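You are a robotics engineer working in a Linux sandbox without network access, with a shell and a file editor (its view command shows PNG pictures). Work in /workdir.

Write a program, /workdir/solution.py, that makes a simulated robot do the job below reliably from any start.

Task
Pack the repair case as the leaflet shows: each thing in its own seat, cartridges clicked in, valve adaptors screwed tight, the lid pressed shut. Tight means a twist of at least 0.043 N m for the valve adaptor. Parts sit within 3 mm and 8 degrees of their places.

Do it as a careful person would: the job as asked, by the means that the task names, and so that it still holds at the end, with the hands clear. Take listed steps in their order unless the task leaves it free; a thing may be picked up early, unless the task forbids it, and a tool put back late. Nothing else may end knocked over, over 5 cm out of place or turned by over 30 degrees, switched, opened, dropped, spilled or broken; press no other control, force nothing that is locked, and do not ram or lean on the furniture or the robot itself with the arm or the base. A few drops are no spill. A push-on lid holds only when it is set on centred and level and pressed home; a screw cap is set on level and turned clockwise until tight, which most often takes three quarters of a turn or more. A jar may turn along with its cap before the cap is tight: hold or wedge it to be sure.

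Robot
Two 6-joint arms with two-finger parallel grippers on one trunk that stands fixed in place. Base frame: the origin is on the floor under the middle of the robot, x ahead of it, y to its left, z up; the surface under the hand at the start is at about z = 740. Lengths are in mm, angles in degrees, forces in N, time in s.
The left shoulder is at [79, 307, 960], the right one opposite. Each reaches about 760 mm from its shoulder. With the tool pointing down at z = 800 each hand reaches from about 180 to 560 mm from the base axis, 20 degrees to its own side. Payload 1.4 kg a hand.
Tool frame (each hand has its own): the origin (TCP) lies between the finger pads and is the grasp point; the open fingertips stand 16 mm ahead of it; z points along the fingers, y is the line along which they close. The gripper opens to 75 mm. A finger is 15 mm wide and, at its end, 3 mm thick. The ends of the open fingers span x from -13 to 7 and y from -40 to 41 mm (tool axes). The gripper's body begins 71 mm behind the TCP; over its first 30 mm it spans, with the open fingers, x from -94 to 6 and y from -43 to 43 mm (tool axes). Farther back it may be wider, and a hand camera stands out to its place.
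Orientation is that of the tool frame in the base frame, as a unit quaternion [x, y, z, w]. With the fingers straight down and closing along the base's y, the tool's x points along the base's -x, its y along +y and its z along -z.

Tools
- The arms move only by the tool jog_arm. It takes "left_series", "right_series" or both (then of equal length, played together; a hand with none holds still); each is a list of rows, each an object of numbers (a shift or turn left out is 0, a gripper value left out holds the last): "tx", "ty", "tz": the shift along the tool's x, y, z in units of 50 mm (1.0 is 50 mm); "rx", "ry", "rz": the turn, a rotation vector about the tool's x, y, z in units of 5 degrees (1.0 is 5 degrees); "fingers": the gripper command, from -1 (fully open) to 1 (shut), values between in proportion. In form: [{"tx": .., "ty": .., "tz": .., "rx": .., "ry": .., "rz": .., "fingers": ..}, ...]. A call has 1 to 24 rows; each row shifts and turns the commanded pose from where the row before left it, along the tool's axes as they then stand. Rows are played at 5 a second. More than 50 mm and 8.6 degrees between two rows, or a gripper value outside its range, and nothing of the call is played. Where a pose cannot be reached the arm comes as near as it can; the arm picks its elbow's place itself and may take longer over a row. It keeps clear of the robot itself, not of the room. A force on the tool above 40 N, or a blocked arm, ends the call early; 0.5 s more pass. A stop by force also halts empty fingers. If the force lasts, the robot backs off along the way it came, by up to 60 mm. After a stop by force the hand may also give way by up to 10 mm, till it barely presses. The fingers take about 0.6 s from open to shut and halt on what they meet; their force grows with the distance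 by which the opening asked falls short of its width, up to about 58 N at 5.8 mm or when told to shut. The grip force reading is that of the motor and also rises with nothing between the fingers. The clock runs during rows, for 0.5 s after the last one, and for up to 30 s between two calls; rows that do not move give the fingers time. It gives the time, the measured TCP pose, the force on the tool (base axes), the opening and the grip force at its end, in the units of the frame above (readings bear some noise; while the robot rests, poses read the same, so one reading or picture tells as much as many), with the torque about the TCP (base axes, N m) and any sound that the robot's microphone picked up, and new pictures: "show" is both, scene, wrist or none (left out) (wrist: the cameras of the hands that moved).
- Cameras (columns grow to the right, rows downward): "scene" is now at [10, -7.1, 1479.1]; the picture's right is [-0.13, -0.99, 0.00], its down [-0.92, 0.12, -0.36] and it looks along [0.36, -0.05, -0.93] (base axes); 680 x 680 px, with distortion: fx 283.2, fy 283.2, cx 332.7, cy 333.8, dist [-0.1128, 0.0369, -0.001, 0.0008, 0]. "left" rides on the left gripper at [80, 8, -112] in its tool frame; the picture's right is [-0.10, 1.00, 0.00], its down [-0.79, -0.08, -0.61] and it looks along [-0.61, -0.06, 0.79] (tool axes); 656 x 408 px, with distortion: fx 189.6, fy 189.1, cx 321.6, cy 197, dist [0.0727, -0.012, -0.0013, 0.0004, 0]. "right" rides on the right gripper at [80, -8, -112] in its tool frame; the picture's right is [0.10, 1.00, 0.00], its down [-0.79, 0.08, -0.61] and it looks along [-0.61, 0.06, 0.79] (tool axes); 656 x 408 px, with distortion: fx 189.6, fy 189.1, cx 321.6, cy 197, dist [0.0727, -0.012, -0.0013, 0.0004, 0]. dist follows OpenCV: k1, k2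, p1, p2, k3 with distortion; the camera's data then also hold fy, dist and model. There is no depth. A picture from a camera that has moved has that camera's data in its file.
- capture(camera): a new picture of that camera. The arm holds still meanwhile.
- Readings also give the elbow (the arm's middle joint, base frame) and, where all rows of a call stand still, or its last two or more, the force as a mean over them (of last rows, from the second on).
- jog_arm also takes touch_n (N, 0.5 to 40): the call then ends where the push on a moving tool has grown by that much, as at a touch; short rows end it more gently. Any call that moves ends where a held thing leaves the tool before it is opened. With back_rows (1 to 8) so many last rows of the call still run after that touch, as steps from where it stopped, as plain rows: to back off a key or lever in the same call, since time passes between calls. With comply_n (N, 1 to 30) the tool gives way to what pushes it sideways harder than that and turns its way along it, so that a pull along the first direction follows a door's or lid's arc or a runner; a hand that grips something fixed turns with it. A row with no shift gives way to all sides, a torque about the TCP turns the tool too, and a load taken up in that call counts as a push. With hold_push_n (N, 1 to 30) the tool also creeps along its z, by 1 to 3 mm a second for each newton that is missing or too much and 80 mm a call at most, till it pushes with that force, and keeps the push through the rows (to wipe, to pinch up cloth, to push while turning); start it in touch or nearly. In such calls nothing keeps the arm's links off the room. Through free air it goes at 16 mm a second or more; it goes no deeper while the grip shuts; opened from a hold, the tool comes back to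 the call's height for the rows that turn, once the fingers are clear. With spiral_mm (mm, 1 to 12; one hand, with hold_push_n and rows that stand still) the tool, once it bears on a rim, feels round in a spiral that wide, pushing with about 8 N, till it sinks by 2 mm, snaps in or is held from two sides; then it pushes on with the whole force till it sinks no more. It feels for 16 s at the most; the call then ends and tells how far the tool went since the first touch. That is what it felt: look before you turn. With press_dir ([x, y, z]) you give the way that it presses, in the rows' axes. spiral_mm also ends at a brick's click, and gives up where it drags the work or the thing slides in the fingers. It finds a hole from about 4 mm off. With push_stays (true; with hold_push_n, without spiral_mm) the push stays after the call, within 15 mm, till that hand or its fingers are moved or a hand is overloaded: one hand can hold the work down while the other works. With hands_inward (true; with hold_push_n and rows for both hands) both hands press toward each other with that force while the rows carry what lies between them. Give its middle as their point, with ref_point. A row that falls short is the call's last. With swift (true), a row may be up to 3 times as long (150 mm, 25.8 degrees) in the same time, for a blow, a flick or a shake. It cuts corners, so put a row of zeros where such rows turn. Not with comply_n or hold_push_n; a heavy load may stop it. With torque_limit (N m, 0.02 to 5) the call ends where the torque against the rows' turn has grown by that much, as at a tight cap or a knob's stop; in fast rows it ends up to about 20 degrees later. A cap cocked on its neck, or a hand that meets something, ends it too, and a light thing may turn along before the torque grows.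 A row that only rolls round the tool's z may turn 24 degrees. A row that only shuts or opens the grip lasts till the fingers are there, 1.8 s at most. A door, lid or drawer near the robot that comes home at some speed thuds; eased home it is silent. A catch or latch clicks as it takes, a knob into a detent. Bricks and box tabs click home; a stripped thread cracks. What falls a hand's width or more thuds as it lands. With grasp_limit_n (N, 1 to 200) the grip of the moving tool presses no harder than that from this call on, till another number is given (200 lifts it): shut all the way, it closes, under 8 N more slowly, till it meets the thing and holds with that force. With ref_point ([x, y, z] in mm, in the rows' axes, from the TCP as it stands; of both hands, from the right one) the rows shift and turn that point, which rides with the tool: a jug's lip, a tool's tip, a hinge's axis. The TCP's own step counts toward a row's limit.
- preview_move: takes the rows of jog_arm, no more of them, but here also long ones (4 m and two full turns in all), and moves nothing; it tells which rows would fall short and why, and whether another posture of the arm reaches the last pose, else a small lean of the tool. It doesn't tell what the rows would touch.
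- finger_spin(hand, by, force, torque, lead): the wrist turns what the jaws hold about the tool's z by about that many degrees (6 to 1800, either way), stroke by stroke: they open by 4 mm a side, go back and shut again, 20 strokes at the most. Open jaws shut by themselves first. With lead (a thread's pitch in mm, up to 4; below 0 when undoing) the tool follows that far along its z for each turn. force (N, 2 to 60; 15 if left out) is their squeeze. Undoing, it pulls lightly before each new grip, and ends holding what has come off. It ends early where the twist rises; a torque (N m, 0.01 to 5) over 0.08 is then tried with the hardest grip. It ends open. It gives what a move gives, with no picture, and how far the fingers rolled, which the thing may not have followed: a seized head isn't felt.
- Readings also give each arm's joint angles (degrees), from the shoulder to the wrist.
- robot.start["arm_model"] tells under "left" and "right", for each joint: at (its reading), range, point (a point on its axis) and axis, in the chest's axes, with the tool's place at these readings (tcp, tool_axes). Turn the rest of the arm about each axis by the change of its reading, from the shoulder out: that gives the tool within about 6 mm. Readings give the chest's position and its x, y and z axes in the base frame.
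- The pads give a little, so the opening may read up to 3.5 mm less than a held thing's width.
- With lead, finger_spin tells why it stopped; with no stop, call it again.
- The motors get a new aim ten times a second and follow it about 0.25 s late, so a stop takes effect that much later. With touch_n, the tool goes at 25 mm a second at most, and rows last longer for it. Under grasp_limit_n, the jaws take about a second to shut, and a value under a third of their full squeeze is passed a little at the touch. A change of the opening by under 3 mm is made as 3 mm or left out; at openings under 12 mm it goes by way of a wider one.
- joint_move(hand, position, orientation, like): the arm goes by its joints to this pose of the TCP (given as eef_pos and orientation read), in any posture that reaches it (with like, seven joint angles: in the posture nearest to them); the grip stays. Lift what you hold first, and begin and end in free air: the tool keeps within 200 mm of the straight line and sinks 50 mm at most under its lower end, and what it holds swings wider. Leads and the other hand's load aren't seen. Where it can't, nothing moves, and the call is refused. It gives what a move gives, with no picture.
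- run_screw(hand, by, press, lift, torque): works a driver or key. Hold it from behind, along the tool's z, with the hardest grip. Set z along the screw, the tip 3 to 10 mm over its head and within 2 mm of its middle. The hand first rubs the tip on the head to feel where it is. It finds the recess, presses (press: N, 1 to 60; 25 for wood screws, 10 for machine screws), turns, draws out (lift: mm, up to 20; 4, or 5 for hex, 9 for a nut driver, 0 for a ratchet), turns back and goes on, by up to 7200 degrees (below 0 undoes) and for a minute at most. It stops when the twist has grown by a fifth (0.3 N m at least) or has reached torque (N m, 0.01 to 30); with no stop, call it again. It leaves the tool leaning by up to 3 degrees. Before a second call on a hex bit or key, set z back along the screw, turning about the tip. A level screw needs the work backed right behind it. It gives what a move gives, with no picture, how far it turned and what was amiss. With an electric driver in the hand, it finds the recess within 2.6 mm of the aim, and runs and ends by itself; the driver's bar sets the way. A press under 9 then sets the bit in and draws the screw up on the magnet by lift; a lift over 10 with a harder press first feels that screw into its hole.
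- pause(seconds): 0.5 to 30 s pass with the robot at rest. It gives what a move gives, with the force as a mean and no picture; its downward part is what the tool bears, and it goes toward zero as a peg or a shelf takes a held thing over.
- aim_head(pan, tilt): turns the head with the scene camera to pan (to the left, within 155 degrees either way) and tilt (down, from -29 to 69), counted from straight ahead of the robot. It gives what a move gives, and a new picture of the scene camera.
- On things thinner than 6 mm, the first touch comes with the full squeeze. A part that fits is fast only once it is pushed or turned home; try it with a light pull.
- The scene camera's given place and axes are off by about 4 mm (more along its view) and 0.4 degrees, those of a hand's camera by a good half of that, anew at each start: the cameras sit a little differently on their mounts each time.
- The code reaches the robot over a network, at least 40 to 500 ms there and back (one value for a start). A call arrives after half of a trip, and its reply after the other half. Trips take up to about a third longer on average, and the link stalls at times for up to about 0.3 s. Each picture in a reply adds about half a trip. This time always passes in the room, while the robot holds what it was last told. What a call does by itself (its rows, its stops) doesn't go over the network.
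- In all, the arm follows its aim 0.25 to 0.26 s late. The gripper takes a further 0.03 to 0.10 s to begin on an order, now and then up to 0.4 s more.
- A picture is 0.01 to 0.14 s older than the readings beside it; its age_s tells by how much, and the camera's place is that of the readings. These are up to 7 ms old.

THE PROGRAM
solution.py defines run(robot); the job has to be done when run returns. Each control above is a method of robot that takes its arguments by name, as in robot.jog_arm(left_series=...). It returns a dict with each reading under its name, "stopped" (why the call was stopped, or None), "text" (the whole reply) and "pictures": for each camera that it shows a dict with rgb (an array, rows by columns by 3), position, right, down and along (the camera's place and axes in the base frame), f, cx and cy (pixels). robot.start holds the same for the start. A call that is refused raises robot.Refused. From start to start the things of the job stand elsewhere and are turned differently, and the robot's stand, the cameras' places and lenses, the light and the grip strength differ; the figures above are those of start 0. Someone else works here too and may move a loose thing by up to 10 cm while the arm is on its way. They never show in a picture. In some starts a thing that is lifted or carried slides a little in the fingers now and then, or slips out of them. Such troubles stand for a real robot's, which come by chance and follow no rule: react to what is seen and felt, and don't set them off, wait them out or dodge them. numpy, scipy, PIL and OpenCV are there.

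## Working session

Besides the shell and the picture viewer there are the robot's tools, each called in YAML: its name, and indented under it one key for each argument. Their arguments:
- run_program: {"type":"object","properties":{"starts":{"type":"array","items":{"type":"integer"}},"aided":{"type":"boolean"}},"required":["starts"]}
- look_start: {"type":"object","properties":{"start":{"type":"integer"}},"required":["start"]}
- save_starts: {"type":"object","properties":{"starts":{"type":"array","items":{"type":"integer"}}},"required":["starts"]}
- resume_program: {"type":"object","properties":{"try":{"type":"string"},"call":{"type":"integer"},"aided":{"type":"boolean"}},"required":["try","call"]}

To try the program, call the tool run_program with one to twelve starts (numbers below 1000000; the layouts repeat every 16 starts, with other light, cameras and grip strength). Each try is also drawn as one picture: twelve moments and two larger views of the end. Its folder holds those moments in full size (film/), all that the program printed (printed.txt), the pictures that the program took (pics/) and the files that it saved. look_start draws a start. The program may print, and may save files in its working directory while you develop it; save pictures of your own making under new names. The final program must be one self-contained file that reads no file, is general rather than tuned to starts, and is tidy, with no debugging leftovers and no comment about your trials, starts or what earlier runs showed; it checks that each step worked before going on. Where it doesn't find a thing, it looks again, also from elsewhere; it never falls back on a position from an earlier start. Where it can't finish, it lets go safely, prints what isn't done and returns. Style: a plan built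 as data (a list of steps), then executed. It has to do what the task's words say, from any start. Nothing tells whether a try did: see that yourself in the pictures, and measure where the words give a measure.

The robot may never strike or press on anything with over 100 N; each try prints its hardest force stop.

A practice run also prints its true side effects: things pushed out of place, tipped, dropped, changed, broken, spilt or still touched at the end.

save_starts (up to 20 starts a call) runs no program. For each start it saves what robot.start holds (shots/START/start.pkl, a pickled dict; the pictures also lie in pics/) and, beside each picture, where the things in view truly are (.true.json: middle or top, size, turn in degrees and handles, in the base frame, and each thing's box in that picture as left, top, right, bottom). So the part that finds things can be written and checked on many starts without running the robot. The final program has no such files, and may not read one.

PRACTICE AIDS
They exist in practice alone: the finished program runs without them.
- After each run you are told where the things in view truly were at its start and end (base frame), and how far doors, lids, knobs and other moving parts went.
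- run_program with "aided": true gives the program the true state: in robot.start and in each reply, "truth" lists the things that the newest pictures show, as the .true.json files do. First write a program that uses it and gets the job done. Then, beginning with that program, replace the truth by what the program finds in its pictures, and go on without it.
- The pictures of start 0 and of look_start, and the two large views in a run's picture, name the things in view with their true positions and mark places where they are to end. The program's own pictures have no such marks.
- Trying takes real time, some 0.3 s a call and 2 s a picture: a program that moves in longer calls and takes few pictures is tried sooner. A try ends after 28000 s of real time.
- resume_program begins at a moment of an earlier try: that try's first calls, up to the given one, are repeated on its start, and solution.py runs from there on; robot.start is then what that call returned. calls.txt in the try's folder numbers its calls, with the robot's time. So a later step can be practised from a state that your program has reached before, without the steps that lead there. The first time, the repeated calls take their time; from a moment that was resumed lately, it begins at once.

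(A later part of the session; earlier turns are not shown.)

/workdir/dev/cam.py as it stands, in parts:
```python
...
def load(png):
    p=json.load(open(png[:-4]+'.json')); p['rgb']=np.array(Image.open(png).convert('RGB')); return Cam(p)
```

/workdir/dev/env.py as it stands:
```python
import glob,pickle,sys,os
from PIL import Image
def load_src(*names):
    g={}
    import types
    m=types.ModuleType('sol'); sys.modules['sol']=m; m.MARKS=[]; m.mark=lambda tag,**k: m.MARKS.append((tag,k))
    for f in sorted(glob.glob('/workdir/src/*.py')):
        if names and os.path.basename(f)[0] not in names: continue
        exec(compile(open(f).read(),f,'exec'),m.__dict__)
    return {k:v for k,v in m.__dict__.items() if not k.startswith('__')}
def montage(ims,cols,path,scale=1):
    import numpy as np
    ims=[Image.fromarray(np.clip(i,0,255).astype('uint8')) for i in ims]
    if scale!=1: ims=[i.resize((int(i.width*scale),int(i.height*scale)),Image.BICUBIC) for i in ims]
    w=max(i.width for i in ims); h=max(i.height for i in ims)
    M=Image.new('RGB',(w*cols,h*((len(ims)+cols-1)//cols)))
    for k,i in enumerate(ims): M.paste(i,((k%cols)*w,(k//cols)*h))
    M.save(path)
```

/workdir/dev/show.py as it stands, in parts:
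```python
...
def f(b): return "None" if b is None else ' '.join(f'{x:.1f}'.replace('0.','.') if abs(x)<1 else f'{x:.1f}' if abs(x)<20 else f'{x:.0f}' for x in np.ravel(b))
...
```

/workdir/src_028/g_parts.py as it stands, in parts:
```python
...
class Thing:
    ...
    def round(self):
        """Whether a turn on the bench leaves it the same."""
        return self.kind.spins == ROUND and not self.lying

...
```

View /workdir/v/a.png

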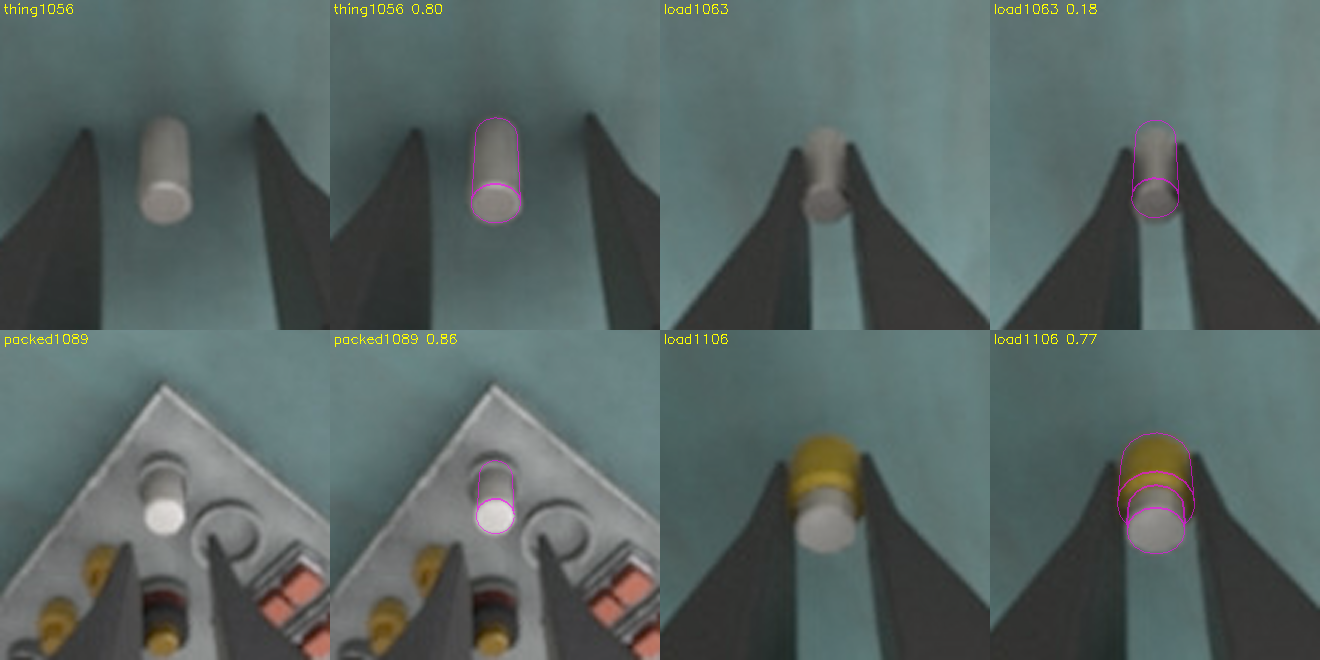

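View /workdir/v/b.png

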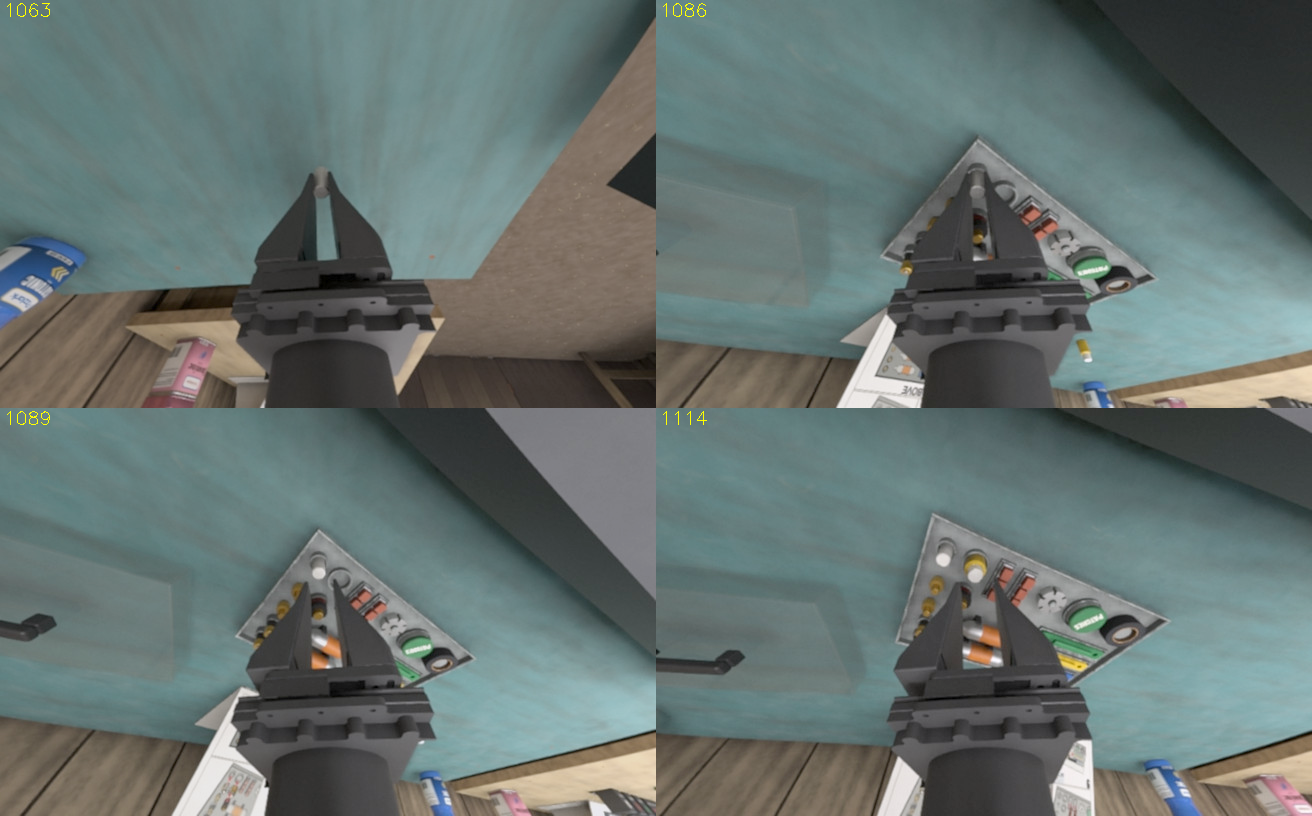

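```bash
cd /workdir/dev; cat > ls.py <<'E'
from show import *
for d in sys.argv[1:]:
    try: N=pickle.load(open(d+'/notes.pkl','rb'))
    except Exception: continue
    s=d[-11:]; on=False
    for t,i,k in N:
        if t=='begin': on='lid' in k['kind']
        if not on: continue
        if t=='stood': s+=f"\n   {i} c{k['corner'].astype(int).tolist()} stood {k['gaps'][0]:.1f} ({f(k['past'])})"
        if t in('slid','laid'): s+=f" {t} {k['gaps'][0]:.1f}/{k['gaps'][1]:.0f} ({f(k['past'])})"
        if t=='sunk': s+=f" => {f(k['gaps'])} off {f(k['off'][:3])} el {k['elbow']:.0f}"
    print(s)
E
python3 ls.py ../runs/026* ../runs/027* ../runs/028*; cat ../src/f_case.py | head -50; cat ../src/e_match.py
```

```text
026_start11
026_start14
/026_start5
/026_start9
027_start17
   1259 c[-1, 1] stood -7.0 (-.6 -1.5) slid -6.9/26 (3.1 -2.5) laid -7.3/13 (1.7 -2.0) slid -7.3/22 (1.0 -.6) laid -4.3/5 (-1.5 -9.7) => -4.8 6.2 off 4.4 -8.7 9.1 el 85
   1270 c[-1, 1] stood -7.5 (.2 -.5) slid -9.8/25 (1.5 -2.7) laid -10.2/10 (.7 -2.7) slid -10.4/19 (-.5 -1.8) laid -10.5/-7 (.1 -.7) => -9.2 -5.2 off 1.4 -.3 1.2 el 87
027_start18
   1210 c[-1, -1] stood -9.0 (-6.6 -1.9) slid -11.9/20 (2.9 -.6) laid -8.6/14 (2.5 -2.2) slid -7.3/23 (3.6 .6) laid -8.2/-3 (2.1 -.0) => -9.5 -3.8 off -1.2 .5 1.7 el 66
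027_start19
027_start20
   1351 c[-1, 1] stood -6.8 (.0 .3) slid -7.8/24 (5.2 -.1) laid -8.0/14 (3.7 -.9) slid -7.7/23 (3.8 -.3) laid -7.5/-5 (3.0 -.5) => -6.4 -3.6 off -1.5 -.9 3.4 el 85
028_start22
   1623 c[1, -1] stood -10.4 (-1.3 -5.2) slid -12.5/32 (-1.9 -6.5) laid -9.3/9 (-1.6 -3.8) slid -9.9/16 (-3.5 1.6) laid -9.8/-6 (-1.8 1.8) => -11.2 -3.8 off -1.2 .1 .9 el 99
028_start23
   1248 c[-1, -1] stood -11.8 (-8.1 -3.4) slid -13.2/21 (1.5 -1.9) laid -8.9/12 (1.0 -.1) slid -10.2/19 (1.1 1.5) laid -8.9/-5 (.6 .4) => -8.3 -3.2 off -.5 .3 2.6 el 65
028_start24
   1065 c[1, 1] stood -10.5 (-8.3 -3.5) slid -11.2/25 (.7 -1.5) laid -8.4/12 (1.9 -.0) slid -8.6/20 (2.2 2.2) laid -7.9/-4 (1.4 2.4) => -9.4 -1.6 off 1.1 .2 2.9 el 79
028_start42
   1134 c[-1, -1] stood -3.7 (-4.8 -7.8) slid -9.6/27 (4.7 -2.6) laid -3.7/18 (7.7 .0) slid -5.1/20 (8.3 13.0) laid -0.9/4 (8.1 16.2) => 2.7 10.9 off -8.4 -15.1 15.2 el 92
   1157 c[-1, -1] stood -7.7 (-5.4 -.5) slid -8.8/27 (1.2 -.0) laid -7.5/14 (1.7 -1.2) slid -7.5/23 (2.1 1.0) laid -5.5/-1 (.6 .5) => -8.7 -1.6 off -.7 -.1 3.3 el 92
# ---------------------------------------------------------------- the case

CASE_HALF = (144.0, 87.0)
FLOOR, WALL_TOP, WALL_THICK = 6.0, 14.4, 2.8
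CASE_GREY, BLACK = (130, 130, 130), (42, 42, 42)
LEVER_SEATS = [(-75.9, -1.9), (-75.9, 29.1), (-75.9, 60.0)]
CLIP_XS, CLIP_YS = (24.1, 60.1), (57.3, 19.2)
PAD_SEATS = [(36.1, -49.9), (62.0, -49.9)]
CELL_SEATS = [(117.8, 63.9), (117.8, 37.0)]
STUDS = [(120.6, 7.7), (120.6, -22.9)]
TAPE_SEAT, TIN_SEAT, KEY_SEAT = (-107.8, -50.8), (-51.9, -50.9), (-1.85, -53.8)
HEAD_SEAT, GLUE_SEAT, CHALK_SEAT = (91.9, -20.9), (93.0, -59.9), (123.9, -61.9)


def case_mesh():
    def ring(place, inner, top, thick=2.6):
        return tube(inner, inner + thick, (FLOOR, top), CASE_GREY).moved(shift(*place))

    half_x, half_y = (half - WALL_THICK for half in CASE_HALF)
    wall = fence(half_x, half_y, WALL_THICK, (1.5, WALL_TOP), CASE_GREY)
    inner = (np.abs(wall.quads[..., :2]).max(1) < [half_x + 0.1, half_y + 0.1]).all(1)
    wall.quads[inner, :, 2] = np.maximum(wall.quads[inner, :, 2], FLOOR)
    clip = joined([box((-3.6, 3.6), ys, (FLOOR, top), BLACK)
                   for ys, top in (((-12.15, 12.15), 7.6), ((12.15, 14.05), 21.6), ((-14.05, -12.15), 21.6))])
    parts = [wall, ring(TAPE_SEAT, 0, 15.6, 10.9), ring(TIN_SEAT, 19.6, 10.5), ring(KEY_SEAT, 0, 19.8, 3.7),
             ring(HEAD_SEAT, 9.7, 13.1), ring(GLUE_SEAT, 10.6, 13.0)]
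    parts += [fence(52.7, 8.7, 2.55, (FLOOR, 10.1), CASE_GREY).moved(shift(*seat)) for seat in LEVER_SEATS]
    parts += [fence(6.25, 21.85, 2.55, (FLOOR, 10.5), CASE_GREY).moved(shift(*seat)) for seat in PAD_SEATS]
    parts += [clip.moved(shift(x, y)) for x in CLIP_XS for y in CLIP_YS]
    parts += [ring(seat, 6.75, 15.0) for seat in (*CELL_SEATS, CHALK_SEAT)]
    parts += [ring(seat, 0, 8.5, 5.5) for seat in STUDS]
    parts += [tube(0, 2.35, (8.5, 17.5), (165, 165, 165)).moved(shift(*seat)) for seat in STUDS]
    mesh = joined(parts)
    return mesh.only(mesh.normals[:, 2] > -0.5)


def stamp(heights, mesh, corner, scale=1, base=0.0):
    """Raise a map of heights to the top of a mesh. Rows run along y and columns along x."""
    tops = mesh.quads[..., 2].max(1) - base
    faces = np.flatnonzero(mesh.normals[:, 2] > 0.05)
    layer = np.zeros_like(heights)
    for face in faces[np.argsort(tops[faces])]:
        outline = np.rint((mesh.quads[face, :, :2] - corner) * scale * 16).astype(np.int32)
        cv2.fillConvexPoly(layer, outline, float(tops[face]), cv2.LINE_8, 4)
    np.maximum(heights, layer, out=heights)


def case_painter(mesh):
    """A function that paints the case on the bench, with its floor darker near the ribs."""
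    corner, heights = np.array([-160, -100]), np.zeros((800, 1280), np.float32)
# ---------------------------------------------------------------- matching drawings to pictures

TONES = np.array([[0.33, 0.34, 0.33], [0.6, -0.6, 0], [0.3, 0.3, -0.6]], np.float32)


def band(rgb, weight, blur):
    """The detail of an image at one scale, as brightness and two colour differences, with shade taken out."""
    fine, wide = (smoothed(rgb, weight, sigma) @ TONES.T for sigma in (blur, 2.5 * blur + 2))
    return (fine - wide) / (np.maximum(wide[..., :1], 0) + 14)


@dataclass
class Match:
    view: np.ndarray
    score: float = 0.0
    count: int = 0
    information: np.ndarray = field(default_factory=lambda: np.zeros((6, 6)))


def compare(picture, paint, view, blur):
    """The drawn and the real detail round a thing, or None where too little of it shows."""
    drawing = paint(picture, view, int(8 + 4 * blur))
    if drawing is None or min(drawing.cover.shape) < 8:
        return None
    weight = (~picture.hidden[drawing.window]).astype(np.float32)
    want = band(cv2.GaussianBlur(drawing.colour, (0, 0), 0.8), weight, blur)
    glare = np.asarray(drawing.glare)[..., None]
    real = band(np.where(glare, drawing.colour, picture.rgb[drawing.window]), weight, blur)
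    usable = (grown(1 - weight, 1 + int(blur)) == 0) & (grown(drawing.cover, 1 + int(blur)) > 0)
    return (drawing, want, real, usable) if usable.sum() > 25 else None


def slide(picture, paint, view, blur, reach):
    """Turn the line of sight by up to `reach` pixels, to where the drawing fits the picture best."""
    found = compare(picture, paint, view, blur)
    if found is None:
        return view
    drawing, want, _, usable = found
    visible = (~picture.hidden).astype(np.float32)
    whole = band(picture.rgb, visible, blur) * visible[..., None]
    rows, columns = drawing.window
    area = cv2.copyMakeBorder(whole, *[reach] * 4, cv2.BORDER_CONSTANT)
    area = area[rows.start:rows.stop + 2 * reach, columns.start:columns.stop + 2 * reach]
    overlap = cv2.matchTemplate(area, want * usable[..., None], cv2.TM_CCORR)
    energy = cv2.matchTemplate((area ** 2).sum(2), usable.astype(np.float32), cv2.TM_CCORR)
    best = np.array(cv2.minMaxLoc(overlap / np.sqrt(energy + 0.3 * (want[usable] ** 2).sum()))[3]) - reach
    middle = np.argwhere(usable).mean(0)[::-1] + [columns.start, rows.start]
    before, after = (ray / norm(ray) for ray in picture.rays([middle, middle + best]))
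    return pose(turn=cv2.Rodrigues(np.cross(before, after))[0]) @ view


def match(picture, paint, view, spread, blurs, anchor=None):
    """Move a thing's pose in the camera's frame till its drawing lies on the picture.

    `spread` holds how far it may stray from `anchor` in each of its own six freedoms.
    """
    anchor = view if anchor is None else anchor
    prior = np.diag(1 / np.asarray(spread, float) ** 2)
    nudges = [from_six(0.01 * unit) for unit in np.eye(6)]
    result = Match(view)
    for blur in blurs:
        found = compare(picture, paint, view, blur)
        if found is None:
            return Match(view)
        drawing, want, real, usable = found
        slope = np.stack(np.gradient(want, axis=(1, 0)), -1)
        strength = np.sqrt((slope ** 2).sum((2, 3)))
        depth = np.where(drawing.depth > 0, drawing.depth, grown(drawing.depth, 4))
        chosen = np.argwhere(usable & (depth > 0) & (strength > 0.12 * np.percentile(strength[usable], 95)))
        if len(chosen) < 20:
            return Match(view)
        stride = 1 + len(chosen) // 9000
        rows, columns = chosen[::stride].T
        corner = np.array([drawing.window[1].start, drawing.window[0].start])
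        points = carry(inverse(view), picture.rays(np.stack([columns, rows], 1) + corner) * depth[rows, columns, None])
        here = picture.pixels(carry(view, points))
        motion = np.stack([picture.pixels(carry(view @ nudge, points)) - here for nudge in nudges], -1) / 0.01
        jacobian = slope[rows, columns] @ motion
        wanted = want[rows, columns]
        weight = np.ones((len(rows), 1))
        for _ in range(8):
            got = sample(real, picture.pixels(carry(view, points)) - corner)
            gain = math.sqrt((weight * got ** 2).sum() / (weight * wanted ** 2).sum() + 1e-9)
            error = got / gain - wanted
            size = (error ** 2).sum(1, keepdims=True)
            noise = np.median(size) + 1e-5
            weight = 1 / (1 + size / (4 * noise))
            weighted = (jacobian * weight[..., None]).reshape(-1, 6) * stride / (noise * (6 + 8 * blur ** 2))
            information = weighted.T @ jacobian.reshape(-1, 6)
            pull = weighted.T @ error.ravel() + prior @ to_six(inverse(anchor) @ view)
            view = view @ from_six(-np.linalg.solve(information + prior, pull))
        score = (got * wanted).sum() / math.sqrt((got ** 2).sum() * (wanted ** 2).sum() + 1e-9)
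        result = Match(view, float(score), len(chosen), information)
    return result


def measured(picture, mesh, guess, spread, blurs, axes=None, reach=0, backdrop=None):
    """The pose of a mesh that is near a guess, and how well it fits. `spread` counts along `axes`, from its middle."""
    corners = mesh.corners()
    middle = pose(carry(guess, (corners.min(0) + corners.max(0)) / 2), axes)
    paint = painter(mesh.moved(inverse(middle) @ guess), backdrop)
    anchor = picture.view_of(middle)
    found = match(picture, paint, slide(picture, paint, anchor, blurs[0], reach) if reach else anchor, spread, blurs, anchor)
    return picture.camera @ found.view @ inverse(middle) @ guess, found.score


def stands_out(picture, mesh, place, backdrop):
    """Whether a picture is clearly more like a backdrop with a mesh on it than like the backdrop alone."""
    found = compare(picture, painter(mesh, backdrop), picture.view_of(place), 1.6)
    if found is None:
        return False
    drawing, want, real, usable = found
    bare = band(backdrop[drawing.window], np.float32(~picture.hidden[drawing.window]), 1.6)
    want, bare, real = ((detail[usable] * [1, 2.5, 2.5]).ravel() for detail in (want, bare, real))
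    return (want / norm(want) - bare / norm(bare)) @ real > 0.22 * norm(real)


def creases(picture):
    """Where the picture changes from row to row, whatever the colours on either side."""
    detail = band(picture.rgb, np.ones(picture.hidden.shape, np.float32), 0.7)
    strength = cv2.GaussianBlur(norm(np.gradient(detail, axis=0)), (5, 1), 1.2)
    strength = strength / (strength + 0.03)
    return strength - cv2.GaussianBlur(strength, (1, 11), 0, sigmaY=2)


class Imprint:
    """How a held thing looked to the hand's camera, to tell later whether it has shifted in the fingers."""

    def __init__(self, picture, mesh):
        drawing = draw(picture, mesh.moved(inverse(picture.camera)), fine=1)
        area = np.zeros_like(picture.hidden)
        area[drawing.window] = grown(drawing.cover, 2) > 0
        area[:8], area[-8:] = False, False
        self.rows, self.columns = np.nonzero(area & ~picture.hidden)
        self.values = creases(picture)[self.rows, self.columns]

    def likeness(self, picture):
        """How well it fits a picture when it is shifted by -7 to 7 rows."""
        values = creases(picture)[self.rows + np.arange(-7, 8)[:, None], self.columns]
        return values @ self.values / (norm(values) * norm(self.values) + 1e-9)

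    def fits(self, picture, leeway):
        likeness = self.likeness(picture)
        return likeness[7 - leeway:8 + leeway].max() > max(0.1, likeness.max() - 0.12)
```

```bash
cd /workdir; cat src/d_cam.py; sed -n 50,90p src/f_case.py; sed -n 1,40p src/b_mesh.py
```

```text
# ---------------------------------------------------------------- pictures

BENCH_COLOUR = np.float32([76, 102, 101])


class Picture:
    """A picture with its lens and its camera's pose, with the colour cast taken out by the bench's colour."""

    def __init__(self, data):
        rgb = np.asarray(data["rgb"])[..., :3].astype(np.float32)
        red, green, blue = np.moveaxis(rgb, -1, 0)
        teal = (green > 1.2 * red) & (blue > 1.1 * red) & (blue < 1.25 * green) & (green > 45)
        self.rgb = rgb * (BENCH_COLOUR / np.median(rgb[teal], 0)) if teal.sum() > 500 else rgb
        self.height, self.width = rgb.shape[:2]
        self.matrix = np.array([[data["f"], 0, data["cx"]], [0, data.get("fy", data["f"]), data["cy"]], [0, 0, 1]], float)
        self.dist = np.array(data.get("dist", np.zeros(5)), float)
        left, _, right = np.linalg.svd(np.array([data["right"], data["down"], data["along"]], float).T)
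        self.camera = pose(data["position"], left @ right)
        self.hidden = np.zeros((self.height, self.width), bool)

    def pixels(self, points):
        """Where points in the camera's frame show."""
        depth = np.maximum(points[..., 2], 1e-3)
        x, y = points[..., 0] / depth, points[..., 1] / depth
        r2 = np.minimum(x * x + y * y, 4.5)
        k1, k2, p1, p2, k3 = self.dist
        gain = 1 + r2 * (k1 + r2 * (k2 + r2 * k3))
        cross = np.clip(x * y, -2.25, 2.25)
        u = x * gain + 2 * p1 * cross + p2 * (r2 + 2 * np.minimum(x * x, r2))
        v = y * gain + 2 * p2 * cross + p1 * (r2 + 2 * np.minimum(y * y, r2))
        return np.stack([u, v], -1) * np.diag(self.matrix)[:2] + self.matrix[:2, 2]

    def rays(self, pixels):
        """The lines of sight of pixels, in the camera's frame, at depth one."""
        flat = np.asarray(pixels, np.float64).reshape(-1, 1, 2)
        plane = cv2.undistortPointsIter(flat, self.matrix, self.dist, None, None, (1, 12, 0)).reshape(-1, 2)
        return np.column_stack([plane, np.ones(len(plane))])

    def grid(self):
        return np.mgrid[:self.height, :self.width][::-1].transpose(1, 2, 0)

    def view_of(self, frame):
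        return inverse(self.camera) @ frame

    def at_height(self, pixels, z):
        """The points of the base frame at height z that show at pixels."""
        rays = self.rays(pixels) @ self.camera[:3, :3].T
        return self.camera[:3, 3] + rays * ((z - self.camera[2, 3]) / np.minimum(rays[:, 2:], -1e-3))

    def frames(self, points, margin=0):
        """Which points of the base frame lie within the picture."""
        seen = carry(inverse(self.camera), points)
        u, v = np.moveaxis(self.pixels(seen), -1, 0)
        return (np.minimum(u, self.width - 1 - u) > margin) & (np.minimum(v, self.height - 1 - v) > margin) & (seen[..., 2] > 20)

    def shows(self, points, margin=0):
        """Which points of the base frame are in plain view."""
        covered = sample(self.hidden.astype(np.float32), self.pixels(carry(inverse(self.camera), points)))
        return self.frames(points, margin) & (covered < 0.5)

    def without(self, meshes, border=2):
        """The same picture with meshes of the base frame blanked out."""
        other = object.__new__(Picture)
        vars(other).update(vars(self), hidden=self.hidden.copy())
        for mesh in meshes:
            drawing = draw(self, mesh.moved(inverse(self.camera)), fine=1)
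            if drawing is not None:
                other.hidden[drawing.window] |= grown(drawing.cover, border) > 0
        return other


def disc(radius):
    return cv2.getStructuringElement(cv2.MORPH_ELLIPSE, (2 * radius + 1,) * 2)


def grown(image, radius):
    return cv2.dilate(image, disc(radius))


def sample(image, pixels):
    """The image's values at a list or a grid of pixels."""
    grid = np.asarray(pixels, np.float32)
    values = cv2.remap(image, grid if grid.ndim == 3 else grid[None], None, cv2.INTER_LINEAR, borderMode=cv2.BORDER_REPLICATE)
    return values if grid.ndim == 3 else values[0]


def smoothed(image, weight, sigma):
    """The image blurred, with the pixels of zero weight left out."""
    total = cv2.GaussianBlur(weight, (0, 0), sigma)[..., None]
    return cv2.GaussianBlur(image * weight[..., None], (0, 0), sigma) / (total + 1e-6)


@dataclass
class Drawing:
    window: tuple
    colour: np.ndarray
    cover: np.ndarray
    depth: np.ndarray
    glare: np.ndarray = False


def draw(picture, mesh, margin=12, fine=3):
    """Paint a mesh that is given in the camera's frame, far faces first."""
    centres = mesh.quads.mean(1)
    corners = picture.pixels(mesh.quads)
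    size = np.array([picture.width, picture.height])
    seen = ((centres * mesh.normals).sum(1) < 0) & (mesh.quads[..., 2].min(1) > 10)
    seen &= (corners.max(1) > 0).all(1) & (corners.min(1) < size).all(1) & (np.abs(corners).max((1, 2)) < 3000)
    faces = np.flatnonzero(seen)
    if len(faces) == 0:
        return None
    faces = faces[np.argsort(-norm(centres[faces]))]
    low = np.clip(corners[faces].min((0, 1)) - margin, 0, size).astype(int)
    high = np.clip(corners[faces].max((0, 1)) + margin, 0, size).astype(int)
    width, height = high - low
    order = np.zeros((height * fine, width * fine), np.uint16)
    for rank, quad in enumerate(np.rint(((corners[faces] - low + 0.5) * fine - 0.5) * 16).astype(np.int32), 1):
        cv2.fillConvexPoly(order, quad, rank, cv2.LINE_8, 4)
    light = 0.62 + 0.38 * np.clip(mesh.normals[faces] @ picture.camera[2, :3], -0.5, 1)
    palette = np.zeros((len(faces) + 1, 4), np.float32)
    palette[1:, :3], palette[1:, 3] = mesh.colours[faces] * light[:, None], 1
    painted = cv2.resize(palette[order], (width, height), interpolation=cv2.INTER_AREA)
    nearest = cv2.dilate(order, np.ones((3 * fine, 3 * fine), np.uint8))[fine // 2::fine, fine // 2::fine]
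    depth = np.concatenate([[0], centres[faces, 2]]).astype(np.float32)[nearest]
    return Drawing((slice(low[1], high[1]), slice(low[0], high[0])), painted[..., :3], painted[..., 3], depth)


def painter(mesh, backdrop=None, flat=False):
    """A function that paints the mesh, as bright as the real thing, on a backdrop or on the blurred ground round it."""
    def paint(picture, view, margin):
        drawing = draw(picture, mesh.moved(view), margin)
        if drawing is None:
            return None
        real, visible = picture.rgb[drawing.window], ~picture.hidden[drawing.window]
        around = ((grown(drawing.cover, 2) == 0) & visible).astype(np.float32)
        ground = smoothed(real, around + 1e-3, 4)
        if backdrop is not None:
            ground *= backdrop[drawing.window] / (smoothed(backdrop[drawing.window], around + 1e-3, 4) + 1)
        solid = (drawing.cover > 0.9) & visible
        if solid.any() and flat:
            drawing.colour = drawing.cover[..., None] * np.median(real[solid], 0)
        elif solid.any():
            drawing.colour *= np.clip(np.median(real[solid].sum(1) / drawing.colour[solid].sum(1)), 0.45, 1.5)
        drawing.colour = drawing.colour + (1 - drawing.cover[..., None]) * ground
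        drawing.glare = solid & (real.min(2) > np.maximum(1.5 * drawing.colour.min(2) + 25, 1.15 * ground.min(2)))
        return drawing
    return paint


    corner, heights = np.array([-160, -100]), np.zeros((800, 1280), np.float32)
    stamp(heights, mesh, corner, 4, FLOOR)
    shade = np.exp(-0.35 * cv2.GaussianBlur(np.minimum(heights / 4, 1), (0, 0), 12)
                   - 0.55 * cv2.GaussianBlur(np.minimum(heights / 12, 1), (0, 0), 17))
    sight_lines = {}

    def paint(picture, view, margin):
        drawing = draw(picture, mesh.moved(view), margin)
        if drawing is None:
            return None
        lens = picture.matrix.tobytes()
        if lens not in sight_lines:
            sight_lines[lens] = picture.rays(picture.grid()).reshape(picture.rgb.shape).astype(np.float32)
        eye = inverse(view).astype(np.float32)
        rays = sight_lines[lens][drawing.window] @ eye[:3, :3].T
        depth = (FLOOR - eye[2, 3]) / np.minimum(rays[..., 2], -1e-3)
        spots = eye[:2, 3] + rays[..., :2] * depth[..., None]
        inside = (np.abs(spots) < np.subtract(CASE_HALF, 0.5)).all(2)
        floor = sample(shade, (spots - corner) * 4)[..., None] * np.float32(CASE_GREY)
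        ground = np.where(inside[..., None], floor, 0.8 * BENCH_COLOUR)
        drawing.colour = (drawing.colour + (1 - drawing.cover[..., None]) * ground).astype(np.float32)
        visible = inside & ~picture.hidden[drawing.window]
        if visible.any():
            drawing.colour *= np.median(picture.rgb[drawing.window][visible] / drawing.colour[visible], 0)
        drawing.depth = np.where((drawing.depth == 0) & inside, depth, drawing.depth).astype(np.float32)
        drawing.cover = np.maximum(drawing.cover, inside).astype(np.float32)
        return drawing
    return paint


CASE_MESH = case_mesh()
CASE_SHELL = box(*((-half - 2, half + 2) for half in CASE_HALF), (0, WALL_TOP), CASE_GREY, 20)
paint_case = case_painter(CASE_MESH)


# ---------------------------------------------------------------- shapes

class Mesh:
    """Small four-cornered faces, each with its outward normal and its colour."""

    def __init__(self, quads, normals, colours):
        self.quads = np.asarray(quads, float).reshape(-1, 4, 3)
        self.normals = np.asarray(normals, float).reshape(-1, 3)
        self.colours = np.broadcast_to(np.asarray(colours, float), self.normals.shape)

    def moved(self, frame):
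        return Mesh(carry(frame, self.quads), self.normals @ frame[:3, :3].T, self.colours)

    def only(self, kept):
        return Mesh(self.quads[kept], self.normals[kept], self.colours[kept])

    def polished(self, gain):
        """The same with its bare metal brighter or darker."""
        metal = (np.ptp(self.colours, axis=1) < 6) & (self.colours.min(1) > 90)
        return Mesh(self.quads, self.normals, self.colours * np.where(metal, gain, 1)[:, None])

    def corners(self):
        return self.quads.reshape(-1, 3)


def joined(meshes):
    return Mesh(*(np.concatenate([getattr(mesh, name) for mesh in meshes])
                  for name in ("quads", "normals", "colours")))


def sheet(corners, behind, colour, step):
    """A four-cornered face that looks away from a point behind it, cut into small ones."""
    a, b, c, d = np.asarray(corners, float)
    u = np.linspace(0, 1, 2 + int(max(norm(b - a), norm(c - d)) / step))[:, None, None]
    v = np.linspace(0, 1, 2 + int(max(norm(d - a), norm(c - b)) / step))[None, :, None]
    net = (a + (b - a) * u) * (1 - v) + (d + (c - d) * u) * v
    quads = np.stack([net[:-1, :-1], net[1:, :-1], net[1:, 1:], net[:-1, 1:]], 2).reshape(-1, 4, 3)
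    normal = np.cross(c - a, d - b)
    normal *= np.sign(normal @ (a - behind)) / norm(normal)
    return Mesh(quads, np.tile(normal, (len(quads), 1)), colour)
```

```bash
cd /workdir/dev; python3 show.py ../runs/028_start22 adaptor | fold -w 220 | cut -c1-220 | head -150 | awk 'NR<=60'
```

```text
begin504 kind=screw on valve adaptor 1 | plan504 kind=valve adaptor cost=19.9 side=right tilt=30 | thing509 0.76 [-3.3 -3.6 -8.7 .0 -.0 -1.2] | touch512 rise=-.6 elbow=98 lean=30 | thing513 0.69 [.2 2.1 -9.5 .0 -.0 -.5] 
| shut514 opening=13.8 off=-2.3 -.4 tips=.1 | plan521 kind=valve adaptor cost=1.8 side=left direct tilt=.0 | thing527 0.64 [-1.8 -2.8 -4.4 .0 .0 -.0] | touch530 rise=.2 elbow=83 lean=.1 finely | thing531 0.66 [-2.1 -3.0 
-4.2 -.0 .0 -.0] | shut538 opening=13.5 off=.8 -.6 tips=3.8 | again541 likeness=None | load541 0.24 [-.1 -1.0 -.0 -.0 .0 -.0] | held544 0.55 | over544 gap=15.2 change=.0 1.8 .0 1.2 2.3 .0 lean=.7 | held551 0.57 | over551
 gap=12.3 change=.0 1.5 .0 -1.3 -.2 .0 lean=.5 | held554 0.51 | over554 gap=12.3 change=.0 1.5 .0 .0 -.3 .0 lean=.5 | held556 0.37/0.38@6 | sunk556 elbow=64 lean=.4 gaps=-3.8 -3.7 off=-.1 .3 -.4 -.5 .1 .0 | twist558 turn
s=.2 stopped=None tips=17.4 moment=4.0 | closed565 opening=13.8 off=-.4 .5 -1.1 | twist566 turns=.3 stopped=None tips=15.1 moment=2.0 | closed573 opening=13.8 off=-.1 .3 .3 | twist574 turns=.5 stopped=None tips=16.5 mome
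nt=.0 | closed584 opening=14.0 off=-.5 2.3 -1.2 | twist585 turns=.7 stopped=None tips=14.5 moment=-2.0 | closed592 opening=13.8 off=.3 .4 -1.0 | twist593 turns=.8 stopped=None tips=14.7 moment=2.0 | closed603 opening=13.
5 off=.6 -.7 1.2 | twist604 turns=1.0 stopped=None tips=17.1 moment=-1.0 | closed614 opening=13.8 off=.9 -.2 1.9 | twist615 turns=1.2 stopped=None tips=17.7 moment=.0 | closed622 opening=13.5 off=.0 -.8 -1.4 | twist623 t
urns=1.4 stopped=None tips=14.1 moment=10.0 | closed631 opening=13.8 off=1.4 -1.1 1.5 | twist632 turns=1.6 stopped=None tips=17.1 moment=1.0 | closed639 opening=13.5 off=.6 -1.1 -.2 | twist640 turns=1.8 stopped=None tips
=14.8 moment=3.0 | closed649 opening=13.8 off=-.4 .8 -.3 | twist650 turns=2.0 stopped=None tips=14.8 moment=2.0 | closed661 opening=13.5 off=.6 .3 .7 | twist662 turns=2.2 stopped=None tips=15.9 moment=.0 | closed672 open
ing=13.8 off=.7 -.6 1.4 | twist673 turns=2.4 stopped=None tips=16.5 moment=2.0 | closed687 opening=13.5 off=-.2 -.1 .7 | twist688 turns=2.6 stopped=None tips=15.7 moment=3.0 | closed698 opening=13.8 off=.7 .1 .7 | twist6
99 turns=2.8 stopped=None tips=15.9 moment=.0 | closed709 opening=13.5 off=.2 -.4 -.9 | twist710 turns=3.0 stopped=None tips=14.0 moment=.0 | closed720 opening=13.8 off=-.3 .2 2.0 | twist721 turns=3.2 stopped=None tips=1
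6.6 moment=5.0 | closed732 opening=13.5 off=.5 -.9 2.7 | twist733 turns=3.4 stopped=None tips=17.4 moment=-3.0 | closed743 opening=13.8 off=.9 -.0 1.0 | twist744 turns=3.6 stopped=None tips=15.3 moment=5.0 | closed751 op
ening=13.8 off=-.4 -.6 -.2 | twist752 turns=3.8 stopped=None tips=13.7 moment=2.0 | closed759 opening=13.5 off=.0 .3 .3 | twist760 turns=3.9 stopped=None tips=14.3 moment=-1.0 | closed768 opening=13.5 off=1.1 -.9 1.0 | t
wist769 turns=4.2 stopped=None tips=15.2 moment=.0 | closed776 opening=13.5 off=.1 -.3 -.3 | twist777 turns=4.4 stopped=None tips=13.5 moment=-1.0 | closed784 opening=13.8 off=.3 .2 .1 | twist785 turns=4.5 stopped=None t
ips=13.6 moment=1.0 | closed796 opening=13.8 off=.4 -.8 2.3 | twist797 turns=4.7 stopped=None tips=15.8 moment=1.0 | closed806 opening=13.8 off=-1.6 1.1 -3.3 | twist807 turns=4.9 stopped=None tips=10.0 moment=1.0 | close
d816 opening=13.5 off=.4 -.1 1.2 | twist817 turns=5.1 stopped=None tips=14.2 moment=1.0 | closed825 opening=13.8 off=.9 -1.3 .5 | twist826 turns=5.3 stopped=None tips=13.7 moment=.0 | closed833 opening=13.5 off=1.5 .6 2.
4 | twist834 turns=5.4 stopped=None tips=15.4 moment=-3.0 | closed845 opening=13.8 off=-.1 -.3 1.0 | twist846 turns=5.7 stopped=None tips=14.0 moment=5.0 | closed853 opening=13.5 off=.2 -.7 .7 | twist854 turns=5.9 stoppe
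d=None tips=14.1 moment=.0 | closed864 opening=13.8 off=1.3 -1.9 2.4 | twist865 turns=6.0 stopped=None tips=14.9 moment=.0 | closed873 opening=13.5 off=.6 -1.1 .9 | twist874 turns=6.1 stopped=stopped in row 5 (left hand)
: the torque grew tips=13.7 moment=-14.0 | closed885 opening=13.8 off=.0 .8 .4 | twist886 turns=6.1 stopped=stopped in row 5 (left hand): the torque grew tips=13.4 moment=-14.0 | 
begin888 kind=screw on valve adaptor 2 | plan888 kind=valve adaptor cost=22 side=right tilt=30 | thing894 0.75 [-1.4 -4.2 -9.1 .0 -.0 -.8] | touch897 rise=.2 elbow=66 lean=30 | thing898 0.68 [.1 1.2 -9.2 .0 -.0 -.6] | sh
ut899 opening=13.8 off=-2.3 -.7 tips=.1 | plan906 kind=valve adaptor cost=2.1 side=left direct tilt=.0 | thing912 0.67 [-.9 -2.5 -2.4 .0 .0 -.0] | touch915 rise=-.7 elbow=69 lean=.1 finely | thing916 0.60 [-4.4 -4.6 -8.6
 -.0 .0 -.0] | shut923 opening=13.5 off=-1.6 .9 tips=2.1 | again926 likeness=None | load926 0.26 [-.8 -1.0 .0 -.0 .0 -.0] | held929 0.66 | over929 gap=14.1 change=.0 1.7 .0 .1 1.0 .0 lean=.1 | held933 0.26/0.60@-1 | sunk
933 elbow=62 lean=.6 gaps=-3.3 -3.2 off=.6 .9 .1 .1 -.3 .0 | twist935 turns=.1 stopped=None tips=16.1 moment=5.0 | closed946 opening=13.8 off=-.9 .7 -1.6 | twist947 turns=.2 stopped=None tips=14.4 moment=5.0 | closed954 
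opening=13.8 off=.9 -2.2 5.0 | twist955 turns=.4 stopped=None tips=22 moment=4.0 | closed963 opening=13.8 off=-.7 -.4 -1.2 | twist964 turns=.5 stopped=None tips=15.0 moment=4.0 | closed975 opening=13.8 off=-.6 .2 -.9 | t
wist976 turns=.6 stopped=None tips=15.1 moment=5.0 | closed983 opening=13.5 off=-.4 -.3 -.2 | twist984 turns=.7 stopped=None tips=15.4 moment=3.0 | closed997 opening=13.8 off=.1 .1 .3 | twist998 turns=.9 stopped=None tip
s=16.0 moment=4.0 | closed1005 opening=13.8 off=-.3 -.1 -.2 | twist1006 turns=1.0 stopped=None tips=16.0 moment=3.0 | closed1015 opening=13.5 off=.7 .0 .7 | twist1016 turns=1.1 stopped=None tips=16.6 moment=4.0 | closed1
023 opening=13.8 off=.2 -1.4 -1.8 | twist1024 turns=1.2 stopped=None tips=13.8 moment=-2.0 | closed1033 opening=13.8 off=-.1 .8 -.2 | twist1034 turns=1.4 stopped=None tips=15.3 moment=-1.0 | closed1045 opening=13.8 off=.
4 .3 1.4 | twist1046 turns=1.5 stopped=None tips=17.1 moment=2.0 | closed1053 opening=13.8 off=-1.4 .4 -2.0 | twist1054 turns=1.6 stopped=None tips=13.6 moment=-4.0 | closed1061 opening=13.5 off=1.0 .2 4.2 | twist1062 tu
rns=1.7 stopped=None tips=19.8 moment=-2.0 | closed1069 opening=13.8 off=-.4 -.2 -.6 | twist1070 turns=1.9 stopped=None tips=14.6 moment=5.0 | closed1077 opening=13.8 off=.2 -1.0 -2.3 | twist1078 turns=2.0 stopped=None t
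ips=12.9 moment=1.0 | closed1091 opening=13.5 off=-.1 -.5 -2.1 | twist1092 turns=2.1 stopped=None tips=13.5 moment=2.0 | closed1100 opening=13.8 off=1.0 -1.3 -1.1 | twist1101 turns=2.2 stopped=None tips=13.5 moment=.0 | 
closed1110 opening=13.8 off=1.3 -.7 2.5 | twist1111 turns=2.4 stopped=None tips=17.5 moment=9.0 | closed1119 opening=13.5 off=.1 -.6 -1.8 | twist1120 turns=2.5 stopped=None tips=12.7 moment=3.0 | closed1127 opening=13.5 
off=-.5 -.8 -1.8 | twist1128 turns=2.6 stopped=None tips=13.0 moment=-2.0 | closed1135 opening=13.8 off=.5 -1.2 -3.3 | twist1136 turns=2.7 stopped=None tips=11.2 moment=1.0 | closed1145 opening=13.8 off=.9 .6 .2 | twist1
146 turns=2.9 stopped=None tips=14.9 moment=.0 | closed1153 opening=13.5 off=-.6 -1.0 -3.4 | twist1154 turns=3.0 stopped=None tips=11.0 moment=4.0 | closed1161 opening=13.5 off=.6 -.2 2.1 | twist1162 turns=3.1 stopped=No
ne tips=16.9 moment=5.0 | closed1169 opening=13.8 off=1.2 -1.9 1.6 | twist1170 turns=3.2 stopped=None tips=16.0 moment=1.0 | closed1178 opening=13.8 off=.7 .1 1.5 | twist1179 turns=3.3 stopped=None tips=16.3 moment=2.0 |
 closed1186 opening=13.5 off=.0 -.2 -1.4 | twist1187 turns=3.5 stopped=None tips=13.1 moment=2.0 | closed1194 opening=13.8 off=.3 -.9 -.8 | twist1195 turns=3.6 stopped=None tips=13.7 moment=1.0 | closed1202 opening=13.8 
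off=.9 -.8 1.1 | twist1203 turns=3.7 stopped=None tips=15.3 moment=4.0 | closed1210 opening=13.8 off=-.8 -1.0 -.6 | twist1211 turns=3.8 stopped=None tips=13.6 moment=-2.0 | closed1220 opening=13.5 off=-.6 .1 -1.2 | twist
1221 turns=4.0 stopped=None tips=13.0 moment=3.0 | closed1228 opening=13.8 off=.5 -.3 -2.6 | twist1229 turns=4.1 stopped=None tips=11.1 moment=-2.0 | closed1236 opening=13.8 off=-1.5 -.3 -3.0 | twist1237 turns=4.2 stoppe
d=None tips=10.7 moment=-3.0 | closed1244 opening=13.8 off=-.3 -.2 -1.3 | twist1245 turns=4.3 stopped=None tips=12.5 moment=-1.0 | closed1252 opening=13.5 off=-.2 -.1 -.3 | twist1253 turns=4.5 stopped=None tips=13.5 mome
nt=2.0 | closed1262 opening=13.8 off=.3 -1.2 -.7 | twist1263 turns=4.6 stopped=None tips=13.1 moment=3.0 | closed1272 opening=13.8 off=-.5 -.3 -2.7 | twist1273 turns=4.7 stopped=None tips=11.0 moment=-6.0 | closed1280 op
ening=13.5 off=-.1 -.7 .1 | twist1281 turns=4.8 stopped=None tips=13.8 moment=2.0 | closed1289 opening=13.8 off=.4 -1.4 1.2 | twist1290 turns=5.0 stopped=None tips=14.7 moment=-2.0 | closed1300 opening=13.8 off=.2 -.8 2.
6 | twist1301 turns=5.2 stopped=None tips=14.4 moment=-1.0 | closed1310 opening=13.8 off=.6 -.7 1.5 | twist1311 turns=5.3 stopped=None tips=13.8 moment=-1.0 | closed1318 opening=13.8 off=.7 -1.0 -.3 | twist1319 turns=5.5
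 stopped=None tips=10.7 moment=-2.0 | closed1327 opening=13.5 off=.9 .2 -.3 | twist1328 turns=5.6 stopped=None tips=12.8 moment=7.0 | closed1337 opening=13.8 off=-1.4 .1 .0 | twist1338 turns=5.7 stopped=None tips=13.3 mo
ment=6.0 | closed1348 opening=13.8 off=-.1 .3 .9 | twist1349 turns=5.9 stopped=None tips=13.9 moment=4.0 | closed1360 opening=13.5 off=.3 -1.1 -.1 | twist1361 turns=6.0 stopped=None tips=12.6 moment=3.0 | closed1371 open
ing=13.8 off=-.2 .2 -.3 | twist1372 turns=6.1 stopped=None tips=12.5 moment=1.0 | closed1380 opening=13.8 off=.4 -1.2 .2 | twist1381 turns=6.2 stopped=None tips=12.9 moment=6.0 | closed1388 opening=13.8 off=-.5 .5 -.2 | 
twist1389 turns=6.3 stopped=stopped in row 4 (left hand): the torque grew tips=12.5 moment=-13.0 | closed1398 opening=13.8 off=-.3 -1.3 -1.2 | twist1399 turns=6.4 stopped=stopped in row 6 (left hand): the torque grew tip
s=11.2 moment=-18.0 | 
```

```bash
cd /workdir/dev; python3 show.py ../runs/028_start22 bring -q | fold -w 220 | head; python3 - <<'E'
from ov import *
import glob
for d in sorted(glob.glob('../runs/02[678]*')):
    N=pickle.load(open(d+'/notes.pkl','rb')); s=d[-11:]
    L={}
    for t,i,k in N:
        if t=='load': L.setdefault(k['kind'][-7:],[]).append(round(k['score'],2))
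    print(s,{a:b for a,b in L.items() if min(b)<.5})
E
```

```text
begin60 kind=bring the case near | goal60 change=-23 174 -.0 place=410 180 | plan60 kind=spoke key cost=9.5 side=left tilt=.0 | plan75 kind=patch tin cost=9.7 side=left tilt=.0 | plan90 kind=chalk cost=10.4 side=left til
t=.0 | plan105 kind=glue pot cost=10.5 side=left tilt=.0 | closed127 opening=2.0 off=2.3 -.5 .7 | dragged128 short=-4.2 10.1 .7 | dragged130 short=-6.6 9.2 .9 | dragged132 short=-7.5 9.0 1.0 | 
026_start11 {}
026_start14 {}
/026_start5 {}
/026_start9 {}
027_start17 {'adaptor': [0.29, 0.36], 'chalk': [0.45]}
027_start18 {'tch tin': [0.47], 'adaptor': [0.46, 0.42], 'chalk': [0.21]}
027_start19 {'adaptor': [0.32, 0.27]}
027_start20 {'chalk': [0.11]}
028_start22 {'ake pad': [0.87, 0.43], 'adaptor': [0.24, 0.26], 'chalk': [0.38]}
028_start23 {'adaptor': [0.4, 0.48], 'chalk': [-0.04]}
028_start24 {'adaptor': [0.46, 0.33], 'chalk': [0.41]}
028_start42 {'adaptor': [0.46, 0.35], 'chalk': [0.18]}
```

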